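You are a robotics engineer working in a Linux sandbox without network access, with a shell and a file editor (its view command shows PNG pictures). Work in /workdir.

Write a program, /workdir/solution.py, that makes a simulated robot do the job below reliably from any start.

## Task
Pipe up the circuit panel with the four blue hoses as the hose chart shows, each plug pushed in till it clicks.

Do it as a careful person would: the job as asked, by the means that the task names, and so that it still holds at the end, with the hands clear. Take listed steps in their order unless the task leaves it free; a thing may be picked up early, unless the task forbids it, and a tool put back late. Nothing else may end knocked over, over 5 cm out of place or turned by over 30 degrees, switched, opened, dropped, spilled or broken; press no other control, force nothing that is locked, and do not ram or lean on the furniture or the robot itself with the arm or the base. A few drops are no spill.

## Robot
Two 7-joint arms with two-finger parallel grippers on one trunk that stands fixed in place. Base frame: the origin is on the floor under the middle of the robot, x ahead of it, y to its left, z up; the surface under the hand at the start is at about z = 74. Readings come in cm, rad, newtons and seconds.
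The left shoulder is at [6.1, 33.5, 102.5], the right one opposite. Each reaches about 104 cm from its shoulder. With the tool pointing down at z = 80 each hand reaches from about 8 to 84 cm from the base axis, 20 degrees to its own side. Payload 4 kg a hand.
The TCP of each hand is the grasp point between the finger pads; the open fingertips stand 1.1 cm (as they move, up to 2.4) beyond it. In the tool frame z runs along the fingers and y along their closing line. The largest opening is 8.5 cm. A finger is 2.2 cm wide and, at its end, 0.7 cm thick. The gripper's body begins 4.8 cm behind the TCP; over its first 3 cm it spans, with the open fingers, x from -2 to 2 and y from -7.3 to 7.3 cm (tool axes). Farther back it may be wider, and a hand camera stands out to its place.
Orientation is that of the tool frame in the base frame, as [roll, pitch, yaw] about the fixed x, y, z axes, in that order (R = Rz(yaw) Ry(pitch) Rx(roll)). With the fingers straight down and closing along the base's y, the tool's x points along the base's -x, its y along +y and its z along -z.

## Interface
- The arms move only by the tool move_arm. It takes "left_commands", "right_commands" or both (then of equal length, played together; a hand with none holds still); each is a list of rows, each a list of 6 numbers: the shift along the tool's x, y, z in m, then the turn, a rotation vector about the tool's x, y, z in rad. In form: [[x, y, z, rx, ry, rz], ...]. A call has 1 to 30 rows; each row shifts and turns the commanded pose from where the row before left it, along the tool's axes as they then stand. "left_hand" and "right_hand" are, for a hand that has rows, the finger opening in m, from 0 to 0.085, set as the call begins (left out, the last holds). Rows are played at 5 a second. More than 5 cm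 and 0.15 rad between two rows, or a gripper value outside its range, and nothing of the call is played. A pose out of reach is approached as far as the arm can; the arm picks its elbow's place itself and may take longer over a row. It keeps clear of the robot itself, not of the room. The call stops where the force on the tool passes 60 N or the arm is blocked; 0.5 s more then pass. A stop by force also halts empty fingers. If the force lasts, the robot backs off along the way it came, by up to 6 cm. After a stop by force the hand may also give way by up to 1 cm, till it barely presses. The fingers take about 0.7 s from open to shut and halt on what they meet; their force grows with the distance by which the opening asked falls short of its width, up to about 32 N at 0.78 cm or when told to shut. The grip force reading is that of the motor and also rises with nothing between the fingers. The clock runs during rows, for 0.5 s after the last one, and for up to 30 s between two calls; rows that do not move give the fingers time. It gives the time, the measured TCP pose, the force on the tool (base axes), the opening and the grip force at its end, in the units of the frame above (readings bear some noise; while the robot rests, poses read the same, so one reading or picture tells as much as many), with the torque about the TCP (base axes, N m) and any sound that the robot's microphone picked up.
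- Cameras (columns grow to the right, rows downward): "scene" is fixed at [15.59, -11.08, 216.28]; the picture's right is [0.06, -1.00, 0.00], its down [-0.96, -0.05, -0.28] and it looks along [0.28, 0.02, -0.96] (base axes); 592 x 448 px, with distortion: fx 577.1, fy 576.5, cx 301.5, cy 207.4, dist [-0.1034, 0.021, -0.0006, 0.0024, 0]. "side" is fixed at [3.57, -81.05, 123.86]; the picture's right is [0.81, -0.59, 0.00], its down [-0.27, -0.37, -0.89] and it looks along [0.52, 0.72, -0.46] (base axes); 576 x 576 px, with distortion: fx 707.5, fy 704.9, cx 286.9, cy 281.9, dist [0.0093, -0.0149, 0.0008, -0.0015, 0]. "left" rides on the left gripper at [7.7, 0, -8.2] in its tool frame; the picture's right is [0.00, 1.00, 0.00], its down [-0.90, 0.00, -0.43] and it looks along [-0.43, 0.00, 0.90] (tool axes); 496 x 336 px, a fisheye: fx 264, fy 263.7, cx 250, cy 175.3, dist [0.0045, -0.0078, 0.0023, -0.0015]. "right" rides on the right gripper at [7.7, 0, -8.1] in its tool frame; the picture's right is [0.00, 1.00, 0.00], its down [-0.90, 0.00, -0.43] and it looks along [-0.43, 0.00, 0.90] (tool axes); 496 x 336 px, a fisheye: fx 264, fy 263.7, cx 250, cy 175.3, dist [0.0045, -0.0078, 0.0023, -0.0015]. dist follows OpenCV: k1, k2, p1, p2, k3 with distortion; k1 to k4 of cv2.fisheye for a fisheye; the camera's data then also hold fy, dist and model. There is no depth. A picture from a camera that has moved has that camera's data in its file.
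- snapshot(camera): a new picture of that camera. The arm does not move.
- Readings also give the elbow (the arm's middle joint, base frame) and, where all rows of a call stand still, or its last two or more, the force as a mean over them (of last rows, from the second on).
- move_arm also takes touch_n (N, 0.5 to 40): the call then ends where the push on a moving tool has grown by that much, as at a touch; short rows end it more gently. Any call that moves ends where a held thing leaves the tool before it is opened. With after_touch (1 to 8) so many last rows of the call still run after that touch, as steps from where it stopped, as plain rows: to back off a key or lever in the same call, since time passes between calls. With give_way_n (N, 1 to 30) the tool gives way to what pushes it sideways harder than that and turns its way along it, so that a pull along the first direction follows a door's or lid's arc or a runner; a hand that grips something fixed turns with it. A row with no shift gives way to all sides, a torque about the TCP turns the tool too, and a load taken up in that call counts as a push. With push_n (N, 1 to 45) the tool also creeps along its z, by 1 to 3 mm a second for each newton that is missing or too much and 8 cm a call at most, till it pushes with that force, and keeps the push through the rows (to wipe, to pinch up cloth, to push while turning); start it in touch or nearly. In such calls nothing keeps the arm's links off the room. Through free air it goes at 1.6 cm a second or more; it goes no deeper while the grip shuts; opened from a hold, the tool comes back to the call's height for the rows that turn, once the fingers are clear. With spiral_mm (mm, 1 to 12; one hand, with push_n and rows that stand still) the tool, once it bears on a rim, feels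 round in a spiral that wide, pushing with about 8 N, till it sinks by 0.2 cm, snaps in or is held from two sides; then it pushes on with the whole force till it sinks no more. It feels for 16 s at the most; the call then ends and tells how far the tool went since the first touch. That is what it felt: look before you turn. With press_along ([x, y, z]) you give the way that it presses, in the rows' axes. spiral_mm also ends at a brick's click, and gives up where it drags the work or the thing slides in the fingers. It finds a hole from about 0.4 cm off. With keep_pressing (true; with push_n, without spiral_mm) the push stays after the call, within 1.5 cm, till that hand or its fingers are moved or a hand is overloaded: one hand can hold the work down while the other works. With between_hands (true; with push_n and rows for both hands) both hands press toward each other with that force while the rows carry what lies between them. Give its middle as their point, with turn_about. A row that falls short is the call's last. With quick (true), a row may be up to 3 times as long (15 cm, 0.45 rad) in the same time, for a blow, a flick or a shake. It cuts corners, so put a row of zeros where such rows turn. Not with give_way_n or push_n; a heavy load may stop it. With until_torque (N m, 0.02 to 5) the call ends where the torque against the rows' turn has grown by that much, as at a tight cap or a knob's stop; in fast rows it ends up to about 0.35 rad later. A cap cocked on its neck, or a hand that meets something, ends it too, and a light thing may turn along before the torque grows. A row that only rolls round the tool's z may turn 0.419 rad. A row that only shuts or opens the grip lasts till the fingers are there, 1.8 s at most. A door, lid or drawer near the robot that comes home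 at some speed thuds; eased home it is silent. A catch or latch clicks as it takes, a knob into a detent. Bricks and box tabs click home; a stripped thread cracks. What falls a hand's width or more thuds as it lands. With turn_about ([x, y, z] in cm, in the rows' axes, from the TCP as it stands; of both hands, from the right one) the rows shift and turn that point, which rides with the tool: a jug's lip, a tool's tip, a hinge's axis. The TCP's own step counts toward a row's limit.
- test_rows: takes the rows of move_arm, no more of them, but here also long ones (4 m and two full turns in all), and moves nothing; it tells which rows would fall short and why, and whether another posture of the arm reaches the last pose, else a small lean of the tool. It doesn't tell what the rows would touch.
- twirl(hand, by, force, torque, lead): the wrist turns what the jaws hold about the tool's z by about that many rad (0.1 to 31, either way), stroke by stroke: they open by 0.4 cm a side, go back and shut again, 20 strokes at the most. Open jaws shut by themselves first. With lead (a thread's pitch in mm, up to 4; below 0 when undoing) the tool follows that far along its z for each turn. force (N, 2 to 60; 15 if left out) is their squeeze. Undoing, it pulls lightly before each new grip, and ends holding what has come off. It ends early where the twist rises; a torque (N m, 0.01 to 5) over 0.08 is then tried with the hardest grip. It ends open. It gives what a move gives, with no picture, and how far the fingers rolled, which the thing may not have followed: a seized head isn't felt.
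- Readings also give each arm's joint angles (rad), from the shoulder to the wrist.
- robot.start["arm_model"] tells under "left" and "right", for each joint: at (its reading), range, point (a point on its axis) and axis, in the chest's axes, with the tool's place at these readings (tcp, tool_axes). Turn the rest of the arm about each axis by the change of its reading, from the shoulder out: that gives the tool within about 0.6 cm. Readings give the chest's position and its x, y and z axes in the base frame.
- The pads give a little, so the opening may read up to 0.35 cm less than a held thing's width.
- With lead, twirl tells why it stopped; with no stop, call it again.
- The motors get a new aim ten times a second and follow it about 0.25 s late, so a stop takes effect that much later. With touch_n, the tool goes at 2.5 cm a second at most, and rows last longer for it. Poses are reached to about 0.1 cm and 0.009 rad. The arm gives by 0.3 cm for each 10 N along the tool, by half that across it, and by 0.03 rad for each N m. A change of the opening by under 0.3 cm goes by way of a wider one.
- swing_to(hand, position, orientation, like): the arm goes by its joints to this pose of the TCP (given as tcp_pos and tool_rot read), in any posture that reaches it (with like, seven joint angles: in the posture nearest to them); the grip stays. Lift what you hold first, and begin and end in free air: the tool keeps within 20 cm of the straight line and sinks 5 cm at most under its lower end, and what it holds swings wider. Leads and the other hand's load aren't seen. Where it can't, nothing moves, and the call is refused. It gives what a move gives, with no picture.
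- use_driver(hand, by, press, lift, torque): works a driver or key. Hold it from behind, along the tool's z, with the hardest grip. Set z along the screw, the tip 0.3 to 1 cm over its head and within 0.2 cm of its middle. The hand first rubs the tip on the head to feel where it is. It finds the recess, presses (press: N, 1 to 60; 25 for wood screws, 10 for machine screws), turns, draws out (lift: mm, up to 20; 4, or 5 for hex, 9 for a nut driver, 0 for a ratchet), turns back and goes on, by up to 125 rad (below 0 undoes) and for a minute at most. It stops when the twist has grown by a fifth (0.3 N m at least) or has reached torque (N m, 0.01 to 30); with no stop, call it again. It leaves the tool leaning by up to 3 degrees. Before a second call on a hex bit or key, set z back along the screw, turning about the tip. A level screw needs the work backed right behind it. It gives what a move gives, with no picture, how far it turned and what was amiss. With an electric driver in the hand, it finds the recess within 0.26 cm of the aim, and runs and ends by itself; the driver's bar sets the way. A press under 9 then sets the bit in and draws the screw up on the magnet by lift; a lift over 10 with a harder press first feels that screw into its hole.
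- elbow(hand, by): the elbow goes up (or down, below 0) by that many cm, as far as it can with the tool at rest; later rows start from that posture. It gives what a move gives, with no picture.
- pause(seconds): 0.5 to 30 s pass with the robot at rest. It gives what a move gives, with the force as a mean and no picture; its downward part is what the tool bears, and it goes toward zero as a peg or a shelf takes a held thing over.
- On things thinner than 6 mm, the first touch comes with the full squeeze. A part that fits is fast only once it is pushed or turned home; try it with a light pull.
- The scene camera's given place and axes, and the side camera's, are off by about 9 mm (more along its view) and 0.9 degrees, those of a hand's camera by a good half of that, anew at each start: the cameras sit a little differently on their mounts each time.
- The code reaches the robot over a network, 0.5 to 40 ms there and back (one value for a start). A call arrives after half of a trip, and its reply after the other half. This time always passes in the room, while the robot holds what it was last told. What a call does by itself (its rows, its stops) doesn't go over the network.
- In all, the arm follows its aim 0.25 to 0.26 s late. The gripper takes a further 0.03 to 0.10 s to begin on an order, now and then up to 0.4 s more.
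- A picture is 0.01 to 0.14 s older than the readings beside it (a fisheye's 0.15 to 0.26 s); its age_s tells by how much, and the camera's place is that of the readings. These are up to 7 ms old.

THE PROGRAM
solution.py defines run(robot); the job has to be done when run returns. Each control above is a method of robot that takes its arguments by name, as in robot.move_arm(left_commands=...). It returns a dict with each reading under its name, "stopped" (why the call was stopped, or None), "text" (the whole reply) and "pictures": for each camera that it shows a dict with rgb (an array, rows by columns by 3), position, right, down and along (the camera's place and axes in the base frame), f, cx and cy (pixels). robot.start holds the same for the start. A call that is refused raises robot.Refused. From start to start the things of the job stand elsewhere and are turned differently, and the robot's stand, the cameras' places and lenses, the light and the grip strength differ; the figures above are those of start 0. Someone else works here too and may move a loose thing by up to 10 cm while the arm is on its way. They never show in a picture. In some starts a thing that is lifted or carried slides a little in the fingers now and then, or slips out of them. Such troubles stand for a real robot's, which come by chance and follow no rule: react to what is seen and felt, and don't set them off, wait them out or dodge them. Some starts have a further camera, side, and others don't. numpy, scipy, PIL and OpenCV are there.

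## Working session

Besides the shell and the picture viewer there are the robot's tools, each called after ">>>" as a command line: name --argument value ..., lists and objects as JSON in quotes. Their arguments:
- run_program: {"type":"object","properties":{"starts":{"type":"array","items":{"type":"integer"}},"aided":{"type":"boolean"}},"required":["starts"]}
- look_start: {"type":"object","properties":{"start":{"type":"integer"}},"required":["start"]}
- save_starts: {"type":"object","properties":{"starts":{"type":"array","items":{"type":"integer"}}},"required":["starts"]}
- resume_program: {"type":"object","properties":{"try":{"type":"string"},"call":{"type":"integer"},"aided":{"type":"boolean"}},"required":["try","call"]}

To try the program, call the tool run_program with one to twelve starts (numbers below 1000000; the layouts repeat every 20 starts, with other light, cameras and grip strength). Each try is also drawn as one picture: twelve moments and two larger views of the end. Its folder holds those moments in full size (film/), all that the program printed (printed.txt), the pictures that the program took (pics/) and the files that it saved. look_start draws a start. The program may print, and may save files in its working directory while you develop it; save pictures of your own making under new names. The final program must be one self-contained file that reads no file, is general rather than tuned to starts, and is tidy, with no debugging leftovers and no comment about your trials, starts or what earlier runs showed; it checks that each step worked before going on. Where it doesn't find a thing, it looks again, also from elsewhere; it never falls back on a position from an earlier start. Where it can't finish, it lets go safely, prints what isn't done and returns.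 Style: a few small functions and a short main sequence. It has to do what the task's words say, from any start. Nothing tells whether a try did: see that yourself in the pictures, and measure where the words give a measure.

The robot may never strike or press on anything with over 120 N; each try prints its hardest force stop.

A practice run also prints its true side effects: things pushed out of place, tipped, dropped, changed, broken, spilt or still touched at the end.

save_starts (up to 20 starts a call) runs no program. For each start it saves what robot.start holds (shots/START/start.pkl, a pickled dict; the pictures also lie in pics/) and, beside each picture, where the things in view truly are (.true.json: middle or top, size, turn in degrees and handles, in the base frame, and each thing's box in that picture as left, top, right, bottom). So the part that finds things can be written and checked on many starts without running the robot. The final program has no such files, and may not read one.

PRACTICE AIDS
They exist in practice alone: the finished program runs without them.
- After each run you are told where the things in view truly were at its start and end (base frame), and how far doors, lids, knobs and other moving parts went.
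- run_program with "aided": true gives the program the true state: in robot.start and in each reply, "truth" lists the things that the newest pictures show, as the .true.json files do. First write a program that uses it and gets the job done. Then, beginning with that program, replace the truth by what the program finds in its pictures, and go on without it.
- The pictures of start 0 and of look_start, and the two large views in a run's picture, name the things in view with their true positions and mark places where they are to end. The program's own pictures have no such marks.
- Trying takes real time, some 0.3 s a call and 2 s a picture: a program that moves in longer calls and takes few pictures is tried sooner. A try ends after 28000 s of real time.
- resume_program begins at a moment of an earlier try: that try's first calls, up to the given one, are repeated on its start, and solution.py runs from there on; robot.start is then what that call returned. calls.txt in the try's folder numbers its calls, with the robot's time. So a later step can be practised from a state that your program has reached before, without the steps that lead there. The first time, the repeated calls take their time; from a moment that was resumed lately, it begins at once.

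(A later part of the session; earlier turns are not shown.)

```bash
cd /workdir; cat src/d_hoses.py src/e_plan.py
```

```text
# ---------------------------------------------------------------- plugs and hoses
# A plug's place is (x, y, z, yaw, pitch): the middle of its black body and the way its tip points.

PLUG_RADIUS, PLUG_TAIL, SEATED = 0.65, 1.65, 1.3
HOSE_LENGTH, HALF_STEPS = 44.7, 30


def tip_way(plug):
    yaw, pitch = np.radians(np.moveaxis(plug[..., 3:], -1, 0))
    return np.stack([np.cos(yaw) * np.cos(pitch), np.sin(yaw) * np.cos(pitch), np.sin(pitch)], -1)


def plug_likeness(views, plugs):
    """How well each of these places fits a black barrel with a hose behind it; about 1 for a true plug."""
    middle, axis = plugs[:, None, :3], tip_way(plugs)[:, None]
    length, across = grid([-1.0, -0.35, 0.35, 1.0], [-1, 1]).reshape(-1, 2, 1).transpose(1, 0, 2)
    end, beside = grid([-1, 1], [-0.45, 0.45]).reshape(-1, 2, 1).transpose(1, 0, 2)
    total, weight = 0, 0
    for view in views:
        sight = middle - view.place()[0]
        normal = np.cross(axis, unit(sight))
        sine = np.maximum(np.linalg.norm(normal, axis=-1, keepdims=True), 0.3)
        cosine = (axis * unit(sight)).sum(-1, keepdims=True)
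        normal, bulge = unit(normal), 0.47 * np.where(end > 0, np.abs(cosine), -cosine)
        outline = [np.concatenate([length * axis + across * (PLUG_RADIUS + gap) * normal,
                                   end * (1.3 + (bulge + gap) / sine) * axis + beside * normal], 1) for gap in (-0.22, 0.22)]
        inside, outside, line = (view.sample(view.maps, middle + points) for points in
                                 (*outline, np.array([[-2.0], [-2.6], [-3.2], [2.0]]) * axis))
        edge = inside[..., 0] - outside[..., 0]
        score = 0.6 * (edge + 0.4 * inside[..., 1])[:, :8].mean(1) + 0.4 * edge[:, 8:].mean(1) + line[..., 1] @ [0.15, 0.1, 0.05, -0.1]
        seen = outside[..., 2].min(1) * 900 / (sight[:, 0] ** 2).sum(1).clip(400)
        total, weight = total + seen * score, weight + seen
    return total / (weight + 0.1)


def fit_plug(views, panel, plug, spread):
    """The best place near a guess, and its likeness; a plug that can lie flat is taken to do so."""
    fits = []
    for flat in (True, False):
        best, random = np.array(plug, float), np.random.default_rng(0)
        for shrink in 0.7 ** np.arange(8):
            trials = best + random.normal(size=(200, 5)) * shrink * [spread, spread, spread, 15, 15]
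            lowest = ground(panel, trials[:, :3]) + PLUG_RADIUS
            trials[:, 2], trials[:, 4] = (lowest, 0) if flat else (np.maximum(trials[:, 2], lowest), trials[:, 4])
            best = trials[np.argsort(-plug_likeness(views, trials))[:15]].mean(0)
        fits.append((best, plug_likeness(views, best[None])[0]))
    return fits[0] if fits[0][1] > fits[1][1] - 0.06 else fits[1]


def find_plugs(views, panel):
    """The places of the plugs that the views show on the table and the panel."""
    space = grid(panel[0] + np.arange(-22, 36, 0.5), np.arange(-70, 70, 0.5), panel[2] + np.arange(0.65, 9, 0.6))
    black, _, clear = np.moveaxis([view.sample(cv2.blur(view.maps, (3, 3)), space) for view in views], -1, 0)
    dark = np.where(clear.sum(0) > 1.9, (black + 1 - clear).min(0), 0) * (space[..., 2] > ground(panel, space) + 0.4)
    dark = cv2.blur(dark.astype(np.float32), (2, 2), anchor=(0, 0)) * 0.3 + dark * 0.7
    seeds = space[dark > 0.6]
    ways = grid(np.arange(0, 360, 20), [-50, -25, 0, 25]).reshape(-1, 2)
    trials = np.concatenate([np.repeat(seeds, len(ways), 0), np.tile(ways, (len(seeds), 1))], 1)
    likeness = plug_likeness(views, trials) if len(trials) else np.zeros(1)
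    fits = []
    while likeness.max() > 0.45:
        seed = trials[likeness.argmax()]
        fits.append(fit_plug(views, panel, seed, 0.4))
        likeness[np.linalg.norm((trials[:, :3] - seed[:3]) * [1, 1, 0.3], axis=1) < 1.3] = 0
    plugs, known = [], [part_points(panel, name).mean(0) + 0.6 * UP for name in ("coil", "knob")]
    for plug, score in sorted(fits, key=lambda fit: -fit[1]):
        offsets = np.array(known) - plug[:3]
        in_line = any(np.linalg.norm(np.cross(offsets, unit(plug[:3] - view.place()[0])), axis=1).min() < 1.4 for view in views)
        if score > (0.85 if in_line else 0.6) and np.linalg.norm(offsets, axis=1).min() > 1.2:
            plugs.append(plug)
            known.append(plug[:3])
    return plugs


def follow_hose(evidence, panel, plug, steps=HALF_STEPS):
    """Many trial paths from a plug to the middle of its hose or farther, with their scores and last directions."""
    bends = grid(np.radians([-38, -26, -15, -6, 0, 6, 15, 26, 38]), np.radians([-35, -14, 0, 14, 35])).reshape(-1, 2)
    ways, scores = -tip_way(plug)[None], np.zeros(1)
    paths = (plug[:3] + PLUG_TAIL * ways)[:, None]
    for _ in range(steps):
        across = unit(np.cross(ways, UP) + [1e-6, 0, 0])[:, None]
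        trials = unit(ways[:, None] + np.tan(bends[:, :1]) * across + np.tan(bends[:, 1:]) * np.cross(across, ways[:, None]))
        points = paths[:, -1:] + HOSE_LENGTH / 2 / HALF_STEPS * trials
        height = points[..., 2] - ground(panel, points, -0.2) - 0.2
        hose, weight = np.moveaxis(sum(view.sample(image, points) for view, image in evidence), -1, 0)
        gain = (hose + 0.12) / (weight + 0.3)
        gain -= 0.7 * (bends ** 2).sum(1) + 0.012 * height.clip(0, 8) + 2 * (-height - 0.1).clip(0)
        points, trials, totals = points.reshape(-1, 3), trials.reshape(-1, 3), (scores[:, None] + gain).ravel()
        keep = best_of_each(np.c_[points, trials] * 2, totals, 1)[:2500]
        retraced = np.linalg.norm((paths[keep // len(bends), :-3] - points[keep, None]) * [1, 1, 0.25], axis=2) < 0.65
        totals[keep] -= 0.5 * retraced.any(1)
        keep = keep[best_of_each(points[keep] / 2, totals[keep], 25)[:500]]
        paths, ways, scores = np.concatenate([paths[keep // len(bends)], points[keep, None]], 1), trials[keep], totals[keep]
    return paths, scores, ways


def best_of_each(cells, scores, count):
    """The indices of the few best scores in each cell of a unit grid, the best first."""
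    keys = np.rint(cells).astype(np.int64) @ 1000 ** np.arange(cells.shape[1], dtype=np.int64)
    order = np.lexsort((-scores, keys))
    order = order[np.arange(len(order)) - np.searchsorted(keys[order], keys[order]) < count]
    return order[np.argsort(-scores[order])]


def join_halves(one, other):
    """The rating (near 0.8 for a true hose) and the course of the best hose made of two halves."""
    gaps = np.linalg.norm(one[0][:, None, -1] - other[0][:, -1], axis=2)
    ratings = one[1][:, None] + other[1] - 3 * gaps.clip(0.3, 8) - 3 * (1 + one[2] @ other[2].T)
    j = ratings.argmax(1)
    shared = np.linalg.norm(one[0][:, :-2, None] - other[0][j, None, :-2], axis=3).min(2) < 0.5
    ratings = ratings.max(1) - 0.4 * shared.sum(1)
    i = ratings.argmax()
    return ratings[i] / (2 * HALF_STEPS), np.concatenate([one[0][i], other[0][j[i], -2::-1]])


def hose_evidence(view, panel, known=()):
    """How much each pixel speaks for a hose other than the known ones, and its weight; the fingers and the blue valve have none."""
    image, weight = cv2.GaussianBlur(view.maps[..., 1], (0, 0), 0.8), view.clear.copy()
    view.paint(weight, part_points(panel, "valve"), 0)
    image /= np.maximum(cv2.dilate(image, np.ones((5, 5))), 0.3)
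    cv2.polylines(image, [np.rint(view.project(course)).astype(np.int32) for course in known], False, 0, 5)
    return np.dstack([weight * image, weight])


def pair_off(evidence, panel, plugs, anchors, expected):
    """Which plugs share a hose: for the index of each plug, the index of the other one and the course to it.

    `anchors` are seated plugs, counted after the loose ones; their other ends are likely near the `expected` place."""
    halves = [follow_hose(evidence, panel, end) for end in plugs + anchors]
    gains, courses = {}, {}
    for i, j in itertools.combinations(range(len(halves)), 2):
        if i < len(plugs):
            rating, courses[i, j] = join_halves(halves[i], halves[j])
            nearness = np.exp(-np.sum((plugs[i][:2] - expected) ** 2) / 100)
            gains[i, j] = rating - 0.55 + 0.15 * nearness * (j >= len(plugs))
    trace("ratings", {k: round(float(v), 2) for k, v in gains.items() if v > -0.15})  #D
    partners = {}
    for i, j in best_matching(gains, list(range(len(halves))))[1]:
        partners[i], partners[j] = (j, courses[i, j]), (i, courses[i, j][::-1])
    return partners


def whole_course(evidence, panel, plug):
    """The likeliest course of a hose of which only one plug is known."""
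    paths, scores, _ = follow_hose(evidence, panel, plug, 2 * HALF_STEPS)
    return paths[scores.argmax()]


def pair_leftovers(evidence, panel, plugs, anchors):
    """As `pair_off`, for plugs (by index) whose hoses are not seen from end to end; one left single is its own partner.

    A loose plug belongs to a seated one if its hose leads close to it."""
    partners = {i: (i, whole_course(evidence, panel, plug)) for i, plug in (plugs | anchors).items()}
    gaps = [(np.linalg.norm((partners[i][1][HALF_STEPS:] - anchors[j][:3]) * [1, 1, 0.5], axis=1).min(), i, j)
            for i in plugs for j in anchors]
    trace("gaps", [(round(float(g), 1), i, j) for g, i, j in gaps]) if gaps else None  #D
    for gap, i, j in sorted(gaps):
        if gap < 7 and (partners[i][0], partners[j][0]) == (i, j):
            partners[i], partners[j] = (j, partners[i][1]), (i, partners[i][1][::-1])
    return partners


def best_matching(gains, ends):
    """The total gain and the pairs of the best way to pair ends off."""
    if len(ends) < 2:
        return 0, []
    options = [best_matching(gains, ends[1:])]
    for other in ends[1:]:
        if gains.get((ends[0], other), 0) > 0:
            gain, pairs = best_matching(gains, [end for end in ends[1:] if end != other])
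            options.append((gain + gains[ends[0], other], pairs + [(ends[0], other)]))
    return max(options, key=lambda option: option[0])


# ---------------------------------------------------------------- planning
# A plug is taken with the fingers slanted over its hose, so that it stands upright when they slant the other way.

BODY_BOXES = np.array([[(-2, -7, -9), (2, 7, -5)], [(-3.8, -4.3, -14), (3.8, 4.3, -7.5)], [(-4.7, -4.7, -36), (4.7, 4.7, -14)],
                       [(0, -5, -19), (9, 5, -14.5)], [(6.5, -1.6, -11.6), (10.3, 1.6, -7.6)], [(-6, -1.6, -12), (-3.8, 1.6, -9)]])
# Where a hose can catch on the hand: camera, knuckles, socket, corners of the wrist plate.
HOOKS = np.array([(8, 0, -10), (0, 6, -8), (0, -6, -8), (-5, 0, -11), (4.5, 4.5, -17), (4.5, -4.5, -17)])
OPENING, CELL = 2.4, 0.25
CARRY_Z, HANGING_Z, TOUCHDOWN_Z = TABLE_Z + 19, TABLE_Z + 52, TABLE_Z + 40
FINGERTIPS = np.concatenate([box_points(box, 0.4) for width in (1.3, OPENING) for box in finger_boxes(width)[[0, 4]]])
HAND_FINE, HAND_COARSE = (np.concatenate([box_points(box, spacing) for box in (*finger_boxes(OPENING)[[1, 2, 3, 5, 6, 7]], *BODY_BOXES)])
                          for spacing in (1.0, 3.0))


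class Obstacles:
    """Height maps of what the hand must not touch, of a berth around that, and of the hoses; also the places already tried."""

    def __init__(self, panel, chart, plugs, courses, tried):
        self.panel, self.tried = panel, tried
        cells = grid(np.arange(0, 120, CELL), np.arange(-90, 90, CELL), [0])[:, :, 0]
        back, left, _ = np.moveaxis((cells - [*chart[:2], 0]) @ turn("z", chart[2]), -1, 0)
        stand = (np.abs(left) < 22) * (back < 21) * np.clip((back + 1) / np.tan(CHART_LEAN), 0, 28)
        hard = np.maximum(ground(panel, cells), panel[2] + np.maximum(stand, 17 * (cells[..., 0] < 16))).astype(np.float32)
        self.hoses = np.zeros_like(hard)
        for plug in plugs:
            self.raise_to(hard, plug[:3] + np.linspace(-PLUG_TAIL, 1.3, 12)[:, None] * tip_way(plug), PLUG_RADIUS)
        for course in courses:
            self.raise_to(self.hoses, np.linspace(course[:-1], course[1:], 4).reshape(-1, 3), 0.3)
        self.hard, self.berth = cv2.dilate(hard, np.ones((3, 3))), cv2.dilate(hard, np.ones((13, 13))) + 1

    @staticmethod
    def raise_to(heights, points, radius):
        for x, y, z in points[np.argsort(points[:, 2])]:
            spot = np.zeros((9, 9), np.float32)
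            cv2.circle(spot, (4, 4), round(radius / CELL - 0.2), z + radius, -1)
            window = heights[max(round(x / CELL) - 4, 0):, max(round((y + 90) / CELL) - 4, 0):][:9, :9]
            np.maximum(window, spot[:len(window), :window.shape[1]], out=window)

    @staticmethod
    def depth(heights, points):
        """How far each point lies under a height map."""
        i, j = (np.clip(np.rint((points[..., k] + 90 * k) / CELL).astype(int), 0, heights.shape[k] - 1) for k in (0, 1))
        return heights[i, j] - points[..., 2]

    @staticmethod
    def hand_points(grip, plug):
        """Points of the fingertips and of the rest of a hand that holds a plug; the tips may come up to a port under it."""
        p, R = grip.pose(plug)
        tips = p + FINGERTIPS @ R.T
        return tips[(np.abs(tips - plug[:3])[:, :2].max(1) > 1.2) | (plug[4] != -90)], p + HAND_FINE @ R.T

    def fits(self, grip, plug):
        return max(self.depth(self.hard, points).max() for points in self.hand_points(grip, plug)) < 0.2

    def cost(self, grip, plug):
        """What speaks against the hand holding a plug at this place."""
        tips, body = self.hand_points(grip, plug)
        if self.depth(self.hard, tips).max() > 0 or self.depth(self.hard, body).max() > -0.2:
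            return np.inf
        tries = sum(np.linalg.norm((plug - place)[:2]) < 1.2 and abs(wrapped(plug[3] - place[3])) < 25 for place in self.tried)
        return (0.6 * np.clip(self.depth(self.berth, body).max(), 0, 2) + 0.4 * np.clip(self.depth(self.hoses, body).max() + 0.5, 0, 4)
                + (3 if plug[4] == -90 else 8) * np.clip(4 * self.depth(self.hoses, tips).max(), 0, 1) + grip.dislike + 1.5 * tries)

    def clear(self, p, R):
        """Whether the hand keeps a good way off in all of these poses."""
        points = p[..., None, :] + np.concatenate([HAND_COARSE, FINGERTIPS[::40]]) @ np.swapaxes(R, -1, -2)
        return self.depth(self.berth, points).max() < 0


class Grip:
    """How a plug sits in the fingers: their slant against it, its middle in tool axes, and whether the camera faces its hose."""

    def __init__(self, slant, middle, flipped=True, dislike=0.0):
        self.slant, self.middle, self.dislike = slant, np.array(middle), dislike
        self.flip = turn("z", 180 * flipped)
        self.tip_way = -self.axes(180, 0)[0]

    def axes(self, yaw, pitch):
        return tool_axes(yaw - 180, self.slant + pitch) @ self.flip

    def pose(self, plug):
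        """The tool's pose with the plug at this place; standing upright, its yaw points to the hand."""
        R = self.axes(*plug[3:])
        return plug[:3] - R @ self.middle, R

    def place(self, p, R):
        """The plug's place with the tool in this pose."""
        return np.r_[p + R @ self.middle, bearing(R @ self.flip[:, 1]) + 90, np.degrees(np.arcsin(0.999 * R[2] @ self.tip_way))]


SLANTED = [Grip(38, (0.22, 0, 2.35)), Grip(30, (0.08, 0, 2.31), dislike=0.4), Grip(22, (-0.02, 0, 2.22), dislike=1.0)]
UPRIGHT = [Grip(0, (0, 0, 1.95), flipped) for flipped in (True, False)]
OFF_CENTRE = [Grip(0, (0, aside, 1.95), flipped, dislike=1.0) for aside in (-0.65, 0.65) for flipped in (True, False)]

# A move begins in `posture`, takes `plug` unless it is held already, and follows `path` to over `goal`, if there is one.
Move = collections.namedtuple("Move", "cost hand grip plug path goal posture", defaults=[None] * 6)


def backed(pose, back, up):
    p, R = pose
    return p - back * R[:, 2] + up * UP, R


def approach_path(grip, plug):
    """A pose high over a plug, one from which the camera checks it, and the one that takes it."""
    take = grip.pose(plug)
    return [(take[0] + 22 * UP, grip.axes(plug[3], min(0, 15 - grip.slant))), backed(take, 5, 5), take]


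def leaving_path(pose, back):
    return [backed(pose, back, 1), backed(pose, 1.5 * back, 12), backed(pose, 1.5 * back, 18)]


def carry_path(grip, start, goal, anchor):
    """Poses that lift a plug and bring it over its goal, turning it so that its hose to an anchor does not wrap round it."""
    change, (before, after) = goal - start, (bearing(place[:2] - anchor[:2]) for place in (start, goal))
    change[3] = wrapped(goal[3] - after) + wrapped(after - before) - wrapped(start[3] - before)
    places = start + np.linspace(0, 1, 6)[:, None] * change
    places[:, 2] = np.r_[max(min(start[2] + 8, CARRY_Z), start[2]), np.linspace(max(start[2], CARRY_Z), CARRY_Z, 5)]
    return [grip.pose(place) for place in places]


def lifting_path(grip, plug, over):
    """Poses that lift a plug until its hose hangs free over a place."""
    return [grip.pose(plug + [0, 0, 8, 0, 0]), grip.pose(np.r_[over[:2], HANGING_Z, plug[3], -60])]


def laying_path(grip, spot, goal, twist):
    """Poses that set the lower end of a hanging hose down beyond a spot and draw it to over a goal, turning by `twist`."""
    yaw = goal[3] - twist
    top = spot[:2] + 3 * heading(spot[3]) + 6 * heading(yaw)
    drawing = np.linspace(np.r_[top, TOUCHDOWN_Z, yaw, -60], np.r_[goal[:2], CARRY_Z - 3, goal[3:]], 4)
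    return [grip.pose(place) for place in (np.r_[top, HANGING_Z, yaw, -60], *drawing)]


def poses_of(move):
    """All poses of a move, and those of them that lie in free air."""
    before = [] if move.plug is None else approach_path(move.grip, move.plug)
    goal = None if move.goal is None else move.grip.pose(move.goal)
    after = [] if goal is None else [goal, *leaving_path(goal, 6 * (move.goal[4] == -90))]
    return before + move.path + after, before[:2] + move.path


def path_costs(hand, poses, swing):
    """The postures in which a path can be begun, and for each how hard the arm finds it to follow."""
    now = hand.read("joint angles")
    q = postures = hand.chain.postures(*poses[0], now) if swing else now[None]
    if not len(postures):
        return []
    costs = hand.chain.swing_cost(now, postures)
    for p, R in zip(*between(poses if swing else [hand.pose(), *poses], 6, 0.25)):
        for _ in range(2):
            q, error = hand.chain.step(q, p, R)
        costs = np.maximum(costs, np.where(error < 0.05, hand.chain.strain(q), np.inf))
    return zip(postures, costs + 0.05 * np.abs(postures - now).max(1))


def best_moves(obstacles, moves, count=5, swing=True):
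    """The best few moves that an arm can make, each with the posture to begin in."""
    ticket, found = itertools.count(), []
    queue = sorted((move.cost, next(ticket), move) for move in moves)
    while queue and queue[0][0] < np.inf and len(found) < count:
        move = heapq.heappop(queue)[2]
        poses, free = poses_of(move)
        if move.posture is not None:
            found.append(move)
        elif obstacles.clear(*between(free, 4, 0.25)):
            for posture, cost in path_costs(move.hand, poses, swing):
                heapq.heappush(queue, (move.cost + cost, next(ticket), move._replace(cost=move.cost + cost, posture=posture)))
    return found


def best_of(plans):
    return sorted(itertools.chain(*plans), key=lambda move: move.cost)[:6]


def seat(panel, port, yaw=0):
    """The place of a plug that is home in a port."""
    return np.r_[on_panel(panel, PORTS[port]) + SEATED * UP, yaw, -90]


def seats_and_costs(obstacles, grip, port, hose_way):
    """A port's seat turned every way that the hand fits; it should lean away from the side on which the hose is to lie."""
    goals = [seat(obstacles.panel, port, yaw) for yaw in range(0, 360, 15)]
    costs = [obstacles.cost(grip, goal) + 1 + heading(goal[3]) @ hose_way for goal in goals]
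    return [(goal, cost) for goal, cost in zip(goals, costs) if cost < np.inf]


def free_spots(obstacles, anchor, reaches, scatter):
    """Places on the table, best first, where a plug is easy to take even if it ends up a little off; its hose leads to an anchor."""
    offsets = [np.r_[np.sqrt(k / 13) * heading(137.5 * k), 0, 6 * (k % 3 - 1), 0] * scatter for k in range(14)]
    spots = []
    for way, reach, skew in grid(np.arange(0, 360, 8), reaches, [0] if scatter > 3 else [0, -40, 40]).reshape(-1, 3):
        spot = np.r_[anchor[:2] + reach * heading(way), obstacles.panel[2] + PLUG_RADIUS, way + skew, 0]
        x, y, _ = (spot[:3] - obstacles.panel[:3]) @ turn("z", obstacles.panel[3])
        if 2.5 * scatter - 17 < x < 15 and abs(y) < 52 - 2 * scatter and obstacles.cost(UPRIGHT[0], spot) < np.inf:
            costs = [min(5, *(obstacles.cost(grip, place) for grip in SLANTED[:2])) for place in spot + offsets]
            spots.append((np.mean(costs) + 0.05 * abs(reach - np.mean(reaches)) + 0.01 * abs(skew), spot))
    chosen = []
    for cost, spot in sorted(spots, key=lambda spot: spot[0]):
        if all(np.linalg.norm((spot - other) * [1, 1, 0, 0.1, 0]) > 4.5 for _, other in chosen):
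            chosen.append((cost, spot))
    return chosen


def hose_handles(obstacles, course):
    """Ways to pick a loose end up by its hose: cost, grip, place and distance from the plug."""
    for k in range(2, 26, 2):
        way, lowest = unit(course[k - 1] - course[k + 1]), ground(obstacles.panel, course[k], 1.0) + 0.55
        if abs(way[2]) < 0.7 and course[k, 2] > lowest - 0.8:
            place = np.r_[course[k, :2], max(course[k, 2] - 0.6, lowest), bearing(way), 0]
            distance = PLUG_TAIL + k * HOSE_LENGTH / 2 / HALF_STEPS
            ways = [(obstacles.cost(grip, place) + 0.2 * distance + 1, grip, place, distance) for grip in UPRIGHT + OFF_CENTRE]
            yield from sorted(ways, key=lambda way: way[0])[:2]
```

```bash
cd /workdir; cat src/f_act.py
```

```text
# ---------------------------------------------------------------- looking

def swing_to_any(hand, poses):
    """Swings to the handiest of these poses; False if none is in reach."""
    now = hand.read("joint angles")
    postures = np.concatenate([hand.chain.postures(p, R, now) for p, R in poses])
    costs = hand.chain.swing_cost(now, postures) + 0.3 * np.abs(postures - now).max(1) + 0.15 * np.abs(postures[:, 2])
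    return any(hand.swing(postures[k]) for k in np.argsort(costs)[:3] if costs[k] < np.inf)


def park(hand):
    place = np.array([22, 58 * hand.side, 112])
    return swing_to_any(hand, [(place, tool_axes(55 * hand.side + yaw, 0)) for yaw in (0, 90, 180, 270)])


def look_from(hand, panel, eye, target, yaws=(0, 180)):
    """A picture of a target from as near to a place as the arm gets (both in panel axes, y toward the hand's side)."""
    eye, target = on_panel(panel, np.array([eye, target]) * [1, hand.side, 1])
    for share in (0, 0.15, 0.3, 0.5, 0.8):
        place = eye + share * (np.array([42, 25 * hand.side, 110]) - eye)
        aim = Rotation.align_vectors(target - place, -UP)[0].as_matrix()
        axes = [aim @ tool_axes(yaw * hand.side, 13) for yaw in yaws]
        if swing_to_any(hand, [(place - R @ CAMERA_IN_TOOL, R) for R in axes]):
            return hand.look()
    raise Trouble(f"the {hand.name} arm finds no place to look from")


# plug: None if only the hose is seen; port: where the hose's other plug is seated, or None; hose: a number for both its ends
LooseEnd = collections.namedtuple("LooseEnd", "plug course port hose")


class Job:
    """What is known of the panel, the chart, the hoses and the work done."""

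    def __init__(self, robot):
        self.robot, self.hands = robot, [Hand(robot, name) for name in SIDE]
        self.panel, self.chart, self.pairs = None, None, []
        self.seated, self.tried = set(), []
        self.views, self.ends, self.loops = [], [], []
        self.focus = None  # where the next loose plug is expected
        self.attempts = collections.Counter()

    def free_ports(self):
        return set(sum(self.pairs, ())) - self.seated

    def partner(self, port):
        return next(b for pair in self.pairs for a, b in (pair, pair[::-1]) if a == port)

    def near_hand(self):
        return self.hands[int(0.7 * self.focus[1] + 0.3 * self.panel[1] < 0)]

    def make_room_for(self, hand):
        for other in self.hands:
            if other is not hand and other.pose()[0][1] * other.side < 56:
                park(other)

    def scene(self):
        return View(self.robot.snapshot(camera="scene")["pictures"]["scene"])

    def find_panel(self):
        self.panel = panel_roughly([View(self.robot.start["pictures"][name]) for name in ("scene", *SIDE)])
        for hand in self.hands:
            if self.panel is None:
                park(hand)
                self.panel = panel_roughly([self.scene(), hand.look()])
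        check(self.panel is not None, "the panel is not to be seen")

    def measure_panel(self, hand):
        """Looks at the ports from all round; that gives their places and how the hand's camera sits."""
        self.make_room_for(hand)
        for height in (27, 22, 32):
            hand.mount[:] = 0
            views = [look_from(hand, self.panel, (x, y, height), (5, 0.4 * y, 5), [yaw])
                     for x, y, yaw in ((4, 26, 0), (3, 0, 0), (5, -12, 60), (-8, 3, 120), (10, 10, 180))]
            guess = self.panel if self.views else panel_roughly(views)
            mounts = [other.mount for other in self.hands if other is hand or other.mount.any()]
            panel, bores = fit_panel(self.panel if guess is None else guess, self.views + views, mounts)
            trace("panel", panel, bores, hand.mount)  #D
            if bores.min() >= 0.6 * len(PORTS) * len(views):
                self.panel, self.views = panel, self.views + views
                return
        raise Trouble("the ports are not seen well enough")

    def chart_views(self, hand):
        for eye in ((-2, 5, 32), (4, -8, 30), (4, 18, 30)):
            yield look_from(hand, self.panel, eye, (32, 0, 14))
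        park(hand)
        yield self.scene()

    def read_chart(self, hand):
        for view in self.chart_views(hand):
            self.chart = find_chart(view, self.panel)
            self.pairs = [] if self.chart is None else charted_pairs(view, self.chart)
            trace("chart", self.chart, self.pairs)  #D
            if self.pairs:
                return
        raise Trouble("the chart cannot be read")

    def survey(self):
        """Looks toward the focus from three places and makes out the empty ports, the loose ends and the finished loops."""
        hand = self.near_hand()
        self.make_room_for(hand)
        hand.rest(width=8.5)
        along = np.array([0, 0.7 * (self.focus[1] - self.panel[1]) * hand.side, 0])
        self.views = [look_from(hand, self.panel, along + eye, along + (2, 0, 0)) for eye in ((0, -14, 40), (-12, 6, 40), (9, 12, 36))]
        self.seated -= {port for port in self.seated if self.looks_empty(port)}
        evidence = [(view, hose_evidence(view, self.panel)) for view in self.views]
        self.loops = [join_halves(*(follow_hose(evidence, self.panel, seat(self.panel, port)) for port in pair))[1]
                      for pair in self.pairs if self.seated >= set(pair)]
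        self.ends = list(self.loose_ends(evidence))
        trace("survey", hand.name, len(self.seated), *[f"{'?' * (end.plug is None)}{np.round((end.course[0, :2] if end.plug is None else end.plug[[0, 1, 3, 4]]) - [*self.panel[:2], 0, 0][:2 + 2 * (end.plug is not None)]).astype(int).tolist()}{end.port or end.hose}" for end in self.ends], keep=dict(ends=[tuple(e) for e in self.ends], loops=self.loops, panel=self.panel, chart=self.chart, pairs=self.pairs, focus=self.focus, seated=set(self.seated), tried=list(self.tried), mounts={h.name: h.mount.copy() for h in self.hands}))  #D

    def looks_empty(self, port):
        bores = sum(sight_bore(view, on_panel(self.panel, PORTS[port]), 0.2) is not None for view in self.views)
        return bores > 1 or bores == 1 and plug_likeness(self.views, seat(self.panel, port)[None])[0] < 0.3

    def loose_ends(self, evidence):
        plugs = [plug for plug in find_plugs(self.views, self.panel)
                 if all(np.linalg.norm((plug - seat(self.panel, port))[:3] * [1, 1, 0.5]) > 1.6 for port in self.seated)]
        ports = [None] * len(plugs) + [port for port in sorted(self.seated) if self.partner(port) not in self.seated]
        anchors = [seat(self.panel, port) for port in ports if port]
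        partners = pair_off(evidence, self.panel, plugs, anchors, self.focus[:2])
        known = self.loops + [course for _, course in partners.values()]
        left_over = [{i: plug for i, plug in enumerate(group, first) if i not in partners}
                     for group, first in ((plugs, 0), (anchors, len(plugs)))]
        partners |= pair_leftovers([(view, hose_evidence(view, self.panel, known)) for view in self.views], self.panel, *left_over)
        for i, (plug, port) in enumerate(zip(plugs + anchors, ports)):
            j, course = partners[i]
            if port is None:
                yield LooseEnd(plug, course, ports[j], min(i, j))
            elif i == j:
                yield LooseEnd(None, course[::-1], port, i)

    def obstacles(self, end=None, plugs=()):
        """What is in the way, with these plugs besides; of a loose end's own hose only the far half counts."""
        plugs = [*plugs, *(seat(self.panel, port) for port in self.seated),
                 *(other.plug for other in self.ends if other is not end and other.plug is not None)]
        courses = {other.hose: other.course for other in self.ends} | ({end.hose: end.course[HALF_STEPS:]} if end else {})
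        return Obstacles(self.panel, self.chart, plugs, [*courses.values(), *self.loops], self.tried)

    def anchor(self, end):
        """The place that a loose end's hose leads to."""
        return seat(self.panel, end.port) if end.port else end.course[HALF_STEPS]


# ---------------------------------------------------------------- handling a plug

def holds_plug(hand):
    return 1.0 < hand.read("width") < 1.45


def holds_hose(hand):
    return 0.17 < hand.read("width") <= 1.0


def begin(job, moves):
    """Swings to the start of the best move that its arm accepts as a whole, and returns this move."""
    for move in moves:
        job.make_room_for(move.hand)
        job.tried.append(move.goal if move.plug is None else move.plug)
        if move.hand.swing(move.posture) and move.hand.can_go(poses_of(move)[0]):
            return move
        trace("not accepted", move.hand.name, move.posture)  #D
    raise Trouble("no arm gets there")


def take(job, move, end):
    """Checks the plug of a loose end from close by and grips it, gently at first; or grips its hose."""
    hand, place, by_plug = move.hand, move.plug, move.plug is end.plug
    check(hand.go(approach_path(move.grip, place)[1], step=4.5, width=OPENING, rest=1), "the way to the plug is barred")
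    if by_plug:
        view = hand.look()
        place, _ = fit_plug([view, *job.views], job.panel, place, 0.15)
        trace("check", place - move.plug, plug_likeness([view], place[None])[0], keep=dict(plug=place))  #D
        check(plug_likeness([view], place[None])[0] > 0.5, "the plug is no longer where it was")
    pose = move.grip.pose(place)
    if hand.go(backed(pose, 0, 1.8), step=2.5, rest=1, touch_n=10):
        hand.go(pose, step=0.45, touch_n=8)
    trace("down", hand.pose()[0] - pose[0], hand.read("ft_force"))  #D
    check(hand.pose()[0][2] < pose[0][2] + 0.35, "something lies under the fingers")
    for width in (1.2, 0):
        hand.rest(width=width)
        trace("width", hand.read("width"), hand.read("grip_force"))  #D
        check(hand.read("width") < (1.45 if by_plug else 1.32), "the fingers meet something else")
    check(holds_plug(hand) if by_plug else holds_hose(hand) and hand.read("width") < 0.7, "the fingers missed")
    hand.load = move.grip, job.anchor(end)
    job.ends = [other for other in job.ends if other.hose != end.hose]


def carry(hand, path):
    check(hand.go(*path, rest=1) and holds_plug(hand), "the plug was lost or caught on the way")


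def true_grip(hand, grip):
    """How the plug really sits in the fingers, from the rims of its collar and its body; as taken if the hose hides them."""
    view, (p, R) = hand.look(), hand.pose()
    trials = grid(np.arange(-1, 1, 0.025), np.radians(np.arange(-20, 35))).reshape(-1, 2, 1, 1)
    across = np.array([0.0, 1.0, 0.0])
    normal = np.cross(grip.tip_way, across)
    middle, tilt = grip.middle + trials[:, 0] * normal, trials[:, 1]
    way, out = np.cos(tilt) * grip.tip_way + np.sin(tilt) * normal, np.cos(tilt) * normal - np.sin(tilt) * grip.tip_way
    angles = np.radians([-40, -30, -15, 15, 30, 40])[:, None]
    arc = np.cos(angles) * out + np.sin(angles) * across
    red, blue = chroma(view.rgb, 25)
    collar, black = np.clip((blue - red) / 0.6, 0, 1), View(view.picture).maps[..., 0]

    def mean(image, along, radius, gap=0.0):
        return view.sample(image, p + (middle + along * way + radius * arc + gap * out) @ R.T).mean(1)

    score = (mean(collar, -1.45, 0.52, -0.1) - mean(collar, -1.45, 0.52, 0.1)
             + mean(black, 1.3, 0.53, -0.1) - mean(black, 1.3, 0.53, 0.1) + mean(black, 0, 0.6)) / 3
    score -= trials[:, :, 0, 0] ** 2 @ [0.15, 0.4]
    offset, tilt = np.average(trials[:, :, 0, 0], 0, np.maximum(score - score.max() + 0.04, 0))
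    trace("held", offset, np.degrees(tilt), score.max(), hand.read("width"))  #D
    return Grip(grip.slant - np.degrees(tilt), grip.middle + offset * normal) if score.max() > 0.53 else grip


def wipe_port(hand, pose):
    """Strokes outward with the plug's tip just over a port, to push aside a hose that lies on it."""
    p, R = backed(pose, 0, 1.2)
    hand.go((p, R), step=0.5, touch_n=3)
    for yaw in (0, 180, 90, 270):
        hand.go((p + np.r_[1.8 * heading(yaw), 0], R), (p, R), step=0.5, touch_n=4)


def seating_pose(hand, obstacles, grip, goal):
    """The pose that seats a held plug, turned about the port as far as need be for the hand to fit."""
    for yaw in (0, 15, -15, 30, -30, 45, -45):
        turned = goal + [0, 0, 0, yaw, 0]
        pose = grip.pose(turned)
        if obstacles.fits(grip, turned) and hand.can_go([backed(pose, 0, 3), pose]):
            trace("turned", yaw) if yaw else None  #D
            return pose
    raise Trouble("the plug has turned too far in the fingers")


def plug_in(job, move, port):
    """Sets the held plug straight over its port, feels for the bore, pushes until it clicks, and lets go."""
    hand, grip = move.hand, move.grip
    job.tried.append(move.goal)
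    for attempt in range(3):
        carry(hand, [backed(grip.pose(move.goal), 0, 3.7)])
        grip = true_grip(hand, move.grip)
        pose = seating_pose(hand, job.obstacles(), grip, move.goal)
        check(hand.go(backed(pose, 0, 3), backed(pose, 0, 1.6), step=0.7, rest=1, touch_n=10), "the way to the port is barred")
        if attempt:
            wipe_port(hand, pose)
        hand.heard.clear()
        began = hand.reply["time_s"]  #D
        hand.rest(2, push_n=20, spiral_mm=6, press_along=grip.tip_way.tolist())
        trace("pushed", hand.pose()[0] - pose[0], hand.heard, round(hand.reply["time_s"] - began, 1))  #D
        if any("snap" in sound for sound in hand.heard):
            job.seated.add(port)
            return withdraw(hand, job.obstacles())
        hand.go(backed(hand.pose(), 0, 2), step=0.7)
    raise Trouble("the plug does not click")


def hook_on(hand):
    """The corner of the hand on which a taut hose has caught, and the way it pulls."""
    hand.pause(1)
    force, moment = (hand.read(what) @ hand.pose()[1] for what in ("ft_force", "moment"))
    return HOOKS[np.linalg.norm(np.cross(HOOKS, force) - 100 * moment, axis=1).argmin()], unit(hand.read("ft_force"))


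def shedding_paths(hand, foot):
    """Paths that slacken a caught loop and draw the hook out of it sideways; a hook on top is rolled toward the loop first."""
    (hook, pull), (p, R) = hook_on(hand), hand.pose()
    side, taut = unit(hook * [1, 1, 0]), p + R @ hook - foot
    reach = np.linalg.norm(taut) - 3.5
    trace("SNAG", hook, pull, taut, hand.read("ft_force"))  #D
    for roll in sorted((0, 70, -70, 110, -110), key=lambda roll: abs(roll) / 70 + (UP - pull) @ R @ turn("z", roll) @ side):
        rolled = R @ turn("z", roll)
        away = unit(unit(taut) - 1.3 * rolled @ side)
        height = max(reach * away[2], TABLE_Z + 14.5 + rolled[2] @ hook - foot[2])
        slack = foot + np.r_[np.sqrt(max(reach ** 2 - height ** 2, 25)) * unit(away[:2]), height] - rolled @ hook
        yield [(slack, rolled), (slack + 6 * away + 12 * UP, rolled)]


def withdraw(hand, obstacles):
    """Leaves a seated plug so gently that its hose cannot pull it out, and sheds the hose if it has caught on the hand."""
    pose, (grip, anchor) = hand.pose(), hand.load
    foot, path = (grip.place(*pose)[:3] + anchor[:3]) / 2 + PLUG_TAIL * UP, leaving_path(pose, 6)
    hand.rest(width=OPENING)
    hand.load = None
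    hand.go(backed(pose, 2.3, 0.3), step=0.5, touch_n=6)
    for _ in range(4):
        if hand.go(*path, step=0.3, touch_n=3):
            return
        if not hand.reply["stopped"]:
            path = [backed(hand.pose(), -3, 14)]
            trace("SNAG reach")  #D
        elif shed := next((shed for shed in shedding_paths(hand, foot) if obstacles.clear(*shed[0]) and hand.can_go(shed)), None):
            hand.go(shed[0], step=1, touch_n=4)
            path = shed[1:]
    hand.go(*path, step=1)


def let_go(hand, width=OPENING):
    hand.rest(width=width)
    hand.load = None
    hand.go(*leaving_path(hand.pose(), 0), step=2.5)


def lower_and_let_go(hand):
    hand.go(backed(hand.pose(), 0, TABLE_Z + 3 - hand.pose()[0][2]), step=0.5, touch_n=4)
    let_go(hand)


def put_down(move):
    """Follows a move's path and sets the load down at its goal; if it is held up, it is set down where it is."""
    hand, pose = move.hand, move.grip.pose(move.goal)
    if hand.go(*move.path, backed(pose, 0, 1.5), touch_n=4):
        hand.go(pose, step=0.45, touch_n=5)
        let_go(hand, width=4.2)
    else:
        lower_and_let_go(hand)
```

```bash
cd /workdir; cat src/g_main.py
```

```text
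# ---------------------------------------------------------------- choosing the next move

EASY = 3.0  # the most that may speak against taking a plug as it lies
TABLE_EDGE = -14  # in panel axes; a plug that dangles from a hand should come down before it


def easy_grips(obstacles, plug):
    """The slanted grips, with their costs, that take a plug without trouble."""
    costs = [] if plug is None else [(grip, obstacles.cost(grip, plug) + abs(plug[4]) / 15) for grip in SLANTED]
    return [(grip, cost) for grip, cost in costs if cost < EASY]


def plan_lifting(hand, obstacles, plug, course, count=5):
    """Moves that take a plug and lift its whole hose off the table."""
    centre = obstacles.panel[:2]
    middle = np.clip(course.mean(0)[:2], centre - (4, 42), centre + (12, 42))
    outward = 0.15 * abs(middle[1] - centre[1])
    moves = [Move(cost + outward + 0.05 * abs(shift), hand, grip, plug, lifting_path(grip, plug, middle + (shift, 0)))
             for grip, cost in easy_grips(obstacles, plug) for shift in (0, 6, -6)]
    return best_moves(obstacles, moves, count)


def plan_second_plug(job, obstacles, plug, first, count=5):
    """Moves that plug in the second end of a hose seated in the first port; the loop is to lie off the free ports and the hand."""
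    anchor, second = seat(job.panel, first), job.partner(first)
    span = (anchor - seat(job.panel, second))[:2]
    across = heading(bearing(span) + 90)
    away = across * np.sign(sum(across @ (anchor - seat(job.panel, port))[:2] for port in job.free_ports() - {first, second}))
    moves = [Move(take_cost + cost, hand, grip, plug, carry_path(grip, plug, goal, anchor), goal)
             for grip, take_cost in easy_grips(obstacles, plug)
             for goal, cost in seats_and_costs(obstacles, grip, second, away + span / 10) for hand in job.hands]
    return best_moves(obstacles, moves, count)


def judge_spots(spots, plan):
    """The spots, each with the cost of the move that `plan` finds from there added, the best first."""
    judged = [(cost + min([move.cost for move in plan(spot)] + [10]), spot) for cost, spot in spots]
    return sorted(judged, key=lambda spot: spot[0])


def plan_laying(job, hand, grip, pair):
    """Moves that lay a hanging hose from a free spot to one port of a pair, each with that port and that spot."""
    obstacles, options = job.obstacles(), []
    for port in pair:
        anchor = seat(job.panel, port)
        later = job.obstacles(plugs=[anchor])
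        spots = [(cost, spot) for cost, spot in free_spots(later, anchor, (22, 25, 28, 31), 4) if (spot[1] - job.panel[1]) * hand.side > 0]
        for cost, spot in judge_spots(spots[:6], lambda spot: plan_second_plug(job, later, spot, port, 1))[:2]:
            moves = [Move(cost + more + abs(twist) / 60, hand, grip, None, laying_path(grip, spot, goal, twist), goal)
                     for goal, more in seats_and_costs(obstacles, grip, port, heading(spot[3])) for twist in (0, 60, -60, 120, -120)]
            options += [(move, port, spot) for move in best_moves(obstacles, moves, 3)]
            trace("laying", port, spot - [*job.panel[:3], 0, 0], cost, [(round(float(m.cost), 1), int(m.goal[3])) for m, _, s in options if s is spot])  #D
    return sorted(options, key=lambda option: option[0].cost)[:8]


def landings(spot, distance, anchor, tethered):
    """Ways to lay a plug on a spot, its hose held at this distance from it: cost, where the hand comes down, where it lets go.

    A plug in the fingers is best drawn forward, so that its hose lines up behind it; a dangling one lands before its hose."""
    if not distance:
        return [(1 - run_up / 9, spot - np.r_[run_up * heading(spot[3]), 0, 0, 0], spot) for run_up in (9, 4, 0)]
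    outward = np.r_[spot[:2] - anchor[:2], 0, 0, 0]
    spare = HOSE_LENGTH - distance - 6 - np.linalg.norm(outward) if tethered else 0
    return [(0, *(spot - max(back, -spare) * unit(outward) for back in (0, min(distance, 5))))]


def lay_out_spots(job, obstacles, end):
    """Spots for a loose end's plug, with their costs, from which the work can go on."""
    if end.port:
        return judge_spots(free_spots(obstacles, job.anchor(end), (22, 26, 29), 2)[:12],
                           lambda spot: plan_second_plug(job, obstacles, spot, end.port, 1))
    return judge_spots(free_spots(obstacles, job.anchor(end), (12, 18, 24), 2)[:24:3],
                       lambda spot: plan_lifting(job.near_hand(), obstacles, spot, end.course, 1))


def plan_lay_out(job, end):
    """Moves that pick an awkward end up by its plug or its hose and lay it where it is easy to take."""
    obstacles, anchor, plugs = job.obstacles(end), job.anchor(end), [] if end.plug is None else [end.plug]
    handles = [(obstacles.cost(grip, plug), grip, plug, 0) for plug in plugs for grip in UPRIGHT]
    handles += hose_handles(job.obstacles(end, plugs), end.course)
    moves = []
    for (take_cost, grip, handle, distance), (cost, spot) in itertools.product(handles, lay_out_spots(job, obstacles, end)):
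        overhang = max(job.panel[0] + TABLE_EDGE + distance - spot[0], 0)
        for more, over, goal in landings(spot, distance, anchor, end.port is not None) if take_cost < np.inf else []:
            path = carry_path(grip, handle, over, anchor) + [backed(grip.pose(over), 0, 4 + min(distance, 8))]
            total = take_cost + cost + more + obstacles.cost(grip, goal) + overhang / 2
            moves += [Move(total, hand, grip, handle, path, goal) for hand in job.hands]
    return best_moves(obstacles, moves)


def plan_putting_back(job, hand):
    """Moves that lay the plug that a hand holds on a free spot, or else stand it there on its tip."""
    (grip, anchor), obstacles = hand.load, job.obstacles()
    start = grip.place(*hand.pose())
    moves = [Move(cost + more, hand, grip, None, carry_path(grip, start, goal, anchor), goal)
             for cost, spot in free_spots(obstacles, anchor, (16, 22, 28), 2)
             for goal, more in ((spot, 0), (np.r_[spot[:3] + 1.2 * UP, start[3], -45], 3))]
    return best_moves(obstacles, moves, swing=False)


# ---------------------------------------------------------------- the steps of the job

def end_of(move, ends):
    """The loose end that a move takes."""
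    return min(ends, key=lambda end: -1 if end.plug is move.plug else
               np.linalg.norm(end.course[:HALF_STEPS] - move.plug[:3], axis=1).min())


def plug_first_end(job, pair, ends, lifts):
    """Lifts a free hose, lays its lower end ready on the table and plugs the upper one in."""
    lift = begin(job, lifts)
    hand = lift.hand
    trace("lift", lift.cost, lift.plug - [*job.panel[:3], 0, 0], lift.grip.slant)  #D
    take(job, lift, end_of(lift, ends))
    carry(hand, lift.path)
    options = plan_laying(job, hand, lift.grip, pair)
    lay = begin(job, [move for move, _, _ in options])
    _, port, job.focus = next(option for option in options if option[0] is lay)
    trace("lay", port, job.focus - [*job.panel[:3], 0, 0], lay.cost, lay.goal[3], "top", round(lay.grip.place(*lay.path[0])[3] % 360), lay.posture)  #D
    hand.load = lay.grip, job.focus
    hand.pause(5)  # till the hose hangs still
    carry(hand, lay.path[1:])
    plug_in(job, lay, port)


def plug_second_end(job, end, moves):
    move = begin(job, moves)
    trace("second", move.hand.name, move.cost, move.goal[3], move.grip.slant, move.posture)  #D
    take(job, move, end)
    carry(move.hand, move.path)
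    plug_in(job, move, job.partner(end.port))


def lay_out(job, ends):
    move = begin(job, best_of(plan_lay_out(job, end) for end in ends))
    end = end_of(move, ends)
    trace("lay out", move.hand.name, move.cost, move.plug - [*job.panel[:3], 0, 0], move.goal - [*job.panel[:3], 0, 0], move.plug is end.plug)  #D
    take(job, move, end)
    job.focus = move.goal
    job.tried.append(move.goal)
    put_down(move)


def free_hand(job, hand):
    """Lays down what the hand still holds, and brings it up from the table."""
    if hand.load and (holds_plug(hand) or holds_hose(hand)):
        move = next((move for move in plan_putting_back(job, hand) if hand.can_go(poses_of(move)[0])), None)
        trace("put back", None if move is None else move.goal - [*job.panel[:3], 0, 0])  #D
        if move:
            put_down(move)
        else:
            lower_and_let_go(hand)
    elif hand.pose()[0][2] < CARRY_Z + 5:
        let_go(hand)
    elif hand.load:
        hand.rest(width=OPENING)
    else:
        return
    hand.load, job.focus = None, hand.pose()[0]


def advance(job, pair):
    """Does the next step toward joining a pair of ports, or turns the focus to where a hose may be."""
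    if job.seated & set(pair):
        ends = [end for end in job.ends if end.port in pair]
    else:
        ends = [end for end in job.ends if end.port is None and abs(end.plug[1] - job.focus[1]) < 32]
    if not ends:
        job.focus = on_panel(job.panel, (0, 31 * ((job.attempts[pair] - 1) % 3 - 1), 0))
    elif ends[0].plug is None and np.linalg.norm(ends[0].course[0, :2] - job.focus[:2]) > 10:
        job.focus = ends[0].course[0]
    elif ends[0].port and (moves := plan_second_plug(job, job.obstacles(ends[0]), ends[0].plug, ends[0].port)):
        plug_second_end(job, ends[0], moves)
    elif not ends[0].port and (moves := best_of(plan_lifting(job.near_hand(), job.obstacles(end), end.plug, end.course) for end in ends)):
        plug_first_end(job, pair, ends, moves)
    else:
        lay_out(job, ends)


def open_pair(job):
    """The pair to work on and its side: right before left, inner before outer, and one that gives trouble last; or None."""
    outer_right, inner_right, inner_left, outer_left = sorted(job.pairs, key=lambda pair: sum(PORTS[port][1] for port in pair))
    order = (inner_right, -1), (outer_right, -1), (inner_left, 1), (outer_left, 1)
    return min(((pair, side) for pair, side in order if set(pair) - job.seated),
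               key=lambda entry: job.attempts[entry[0]] // 14, default=(None, 0))


def connect_all(job):
    """Joins the pairs step by step, looking afresh before each step and once more at the end."""
    pair = None
    for _ in range(50):
        before, (pair, side) = pair, open_pair(job)
        if pair != before:
            job.focus = on_panel(job.panel, (0, 31 * side, 0))
        try:
            job.survey()
            if open_pair(job)[0] != pair:
                continue
            if pair is None:
                return
            job.attempts[pair] += 1
            advance(job, pair)
        except (Trouble, job.robot.Refused) as trouble:
            trace("TROUBLE", trouble)  #D
            for hand in job.hands:
                free_hand(job, hand)


def report(job):
    for pair in job.pairs:
        empty = [port for port in pair if port not in job.seated]
        print(" to ".join(pair), f"is NOT done: no plug in {' and '.join(empty)}." if empty else "is done.")
    if not job.pairs:
        print("No hose is plugged in.")


def run(robot):
    job = Job(robot)
    try:
        job.find_panel()
        for hand in job.hands:
            job.measure_panel(hand)
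        job.read_chart(job.hands[1])
        connect_all(job)
    except (Trouble, robot.Refused) as trouble:
        print(f"Stopped: {trouble}.")
    for hand in job.hands:
        park(hand)
    report(job)
```

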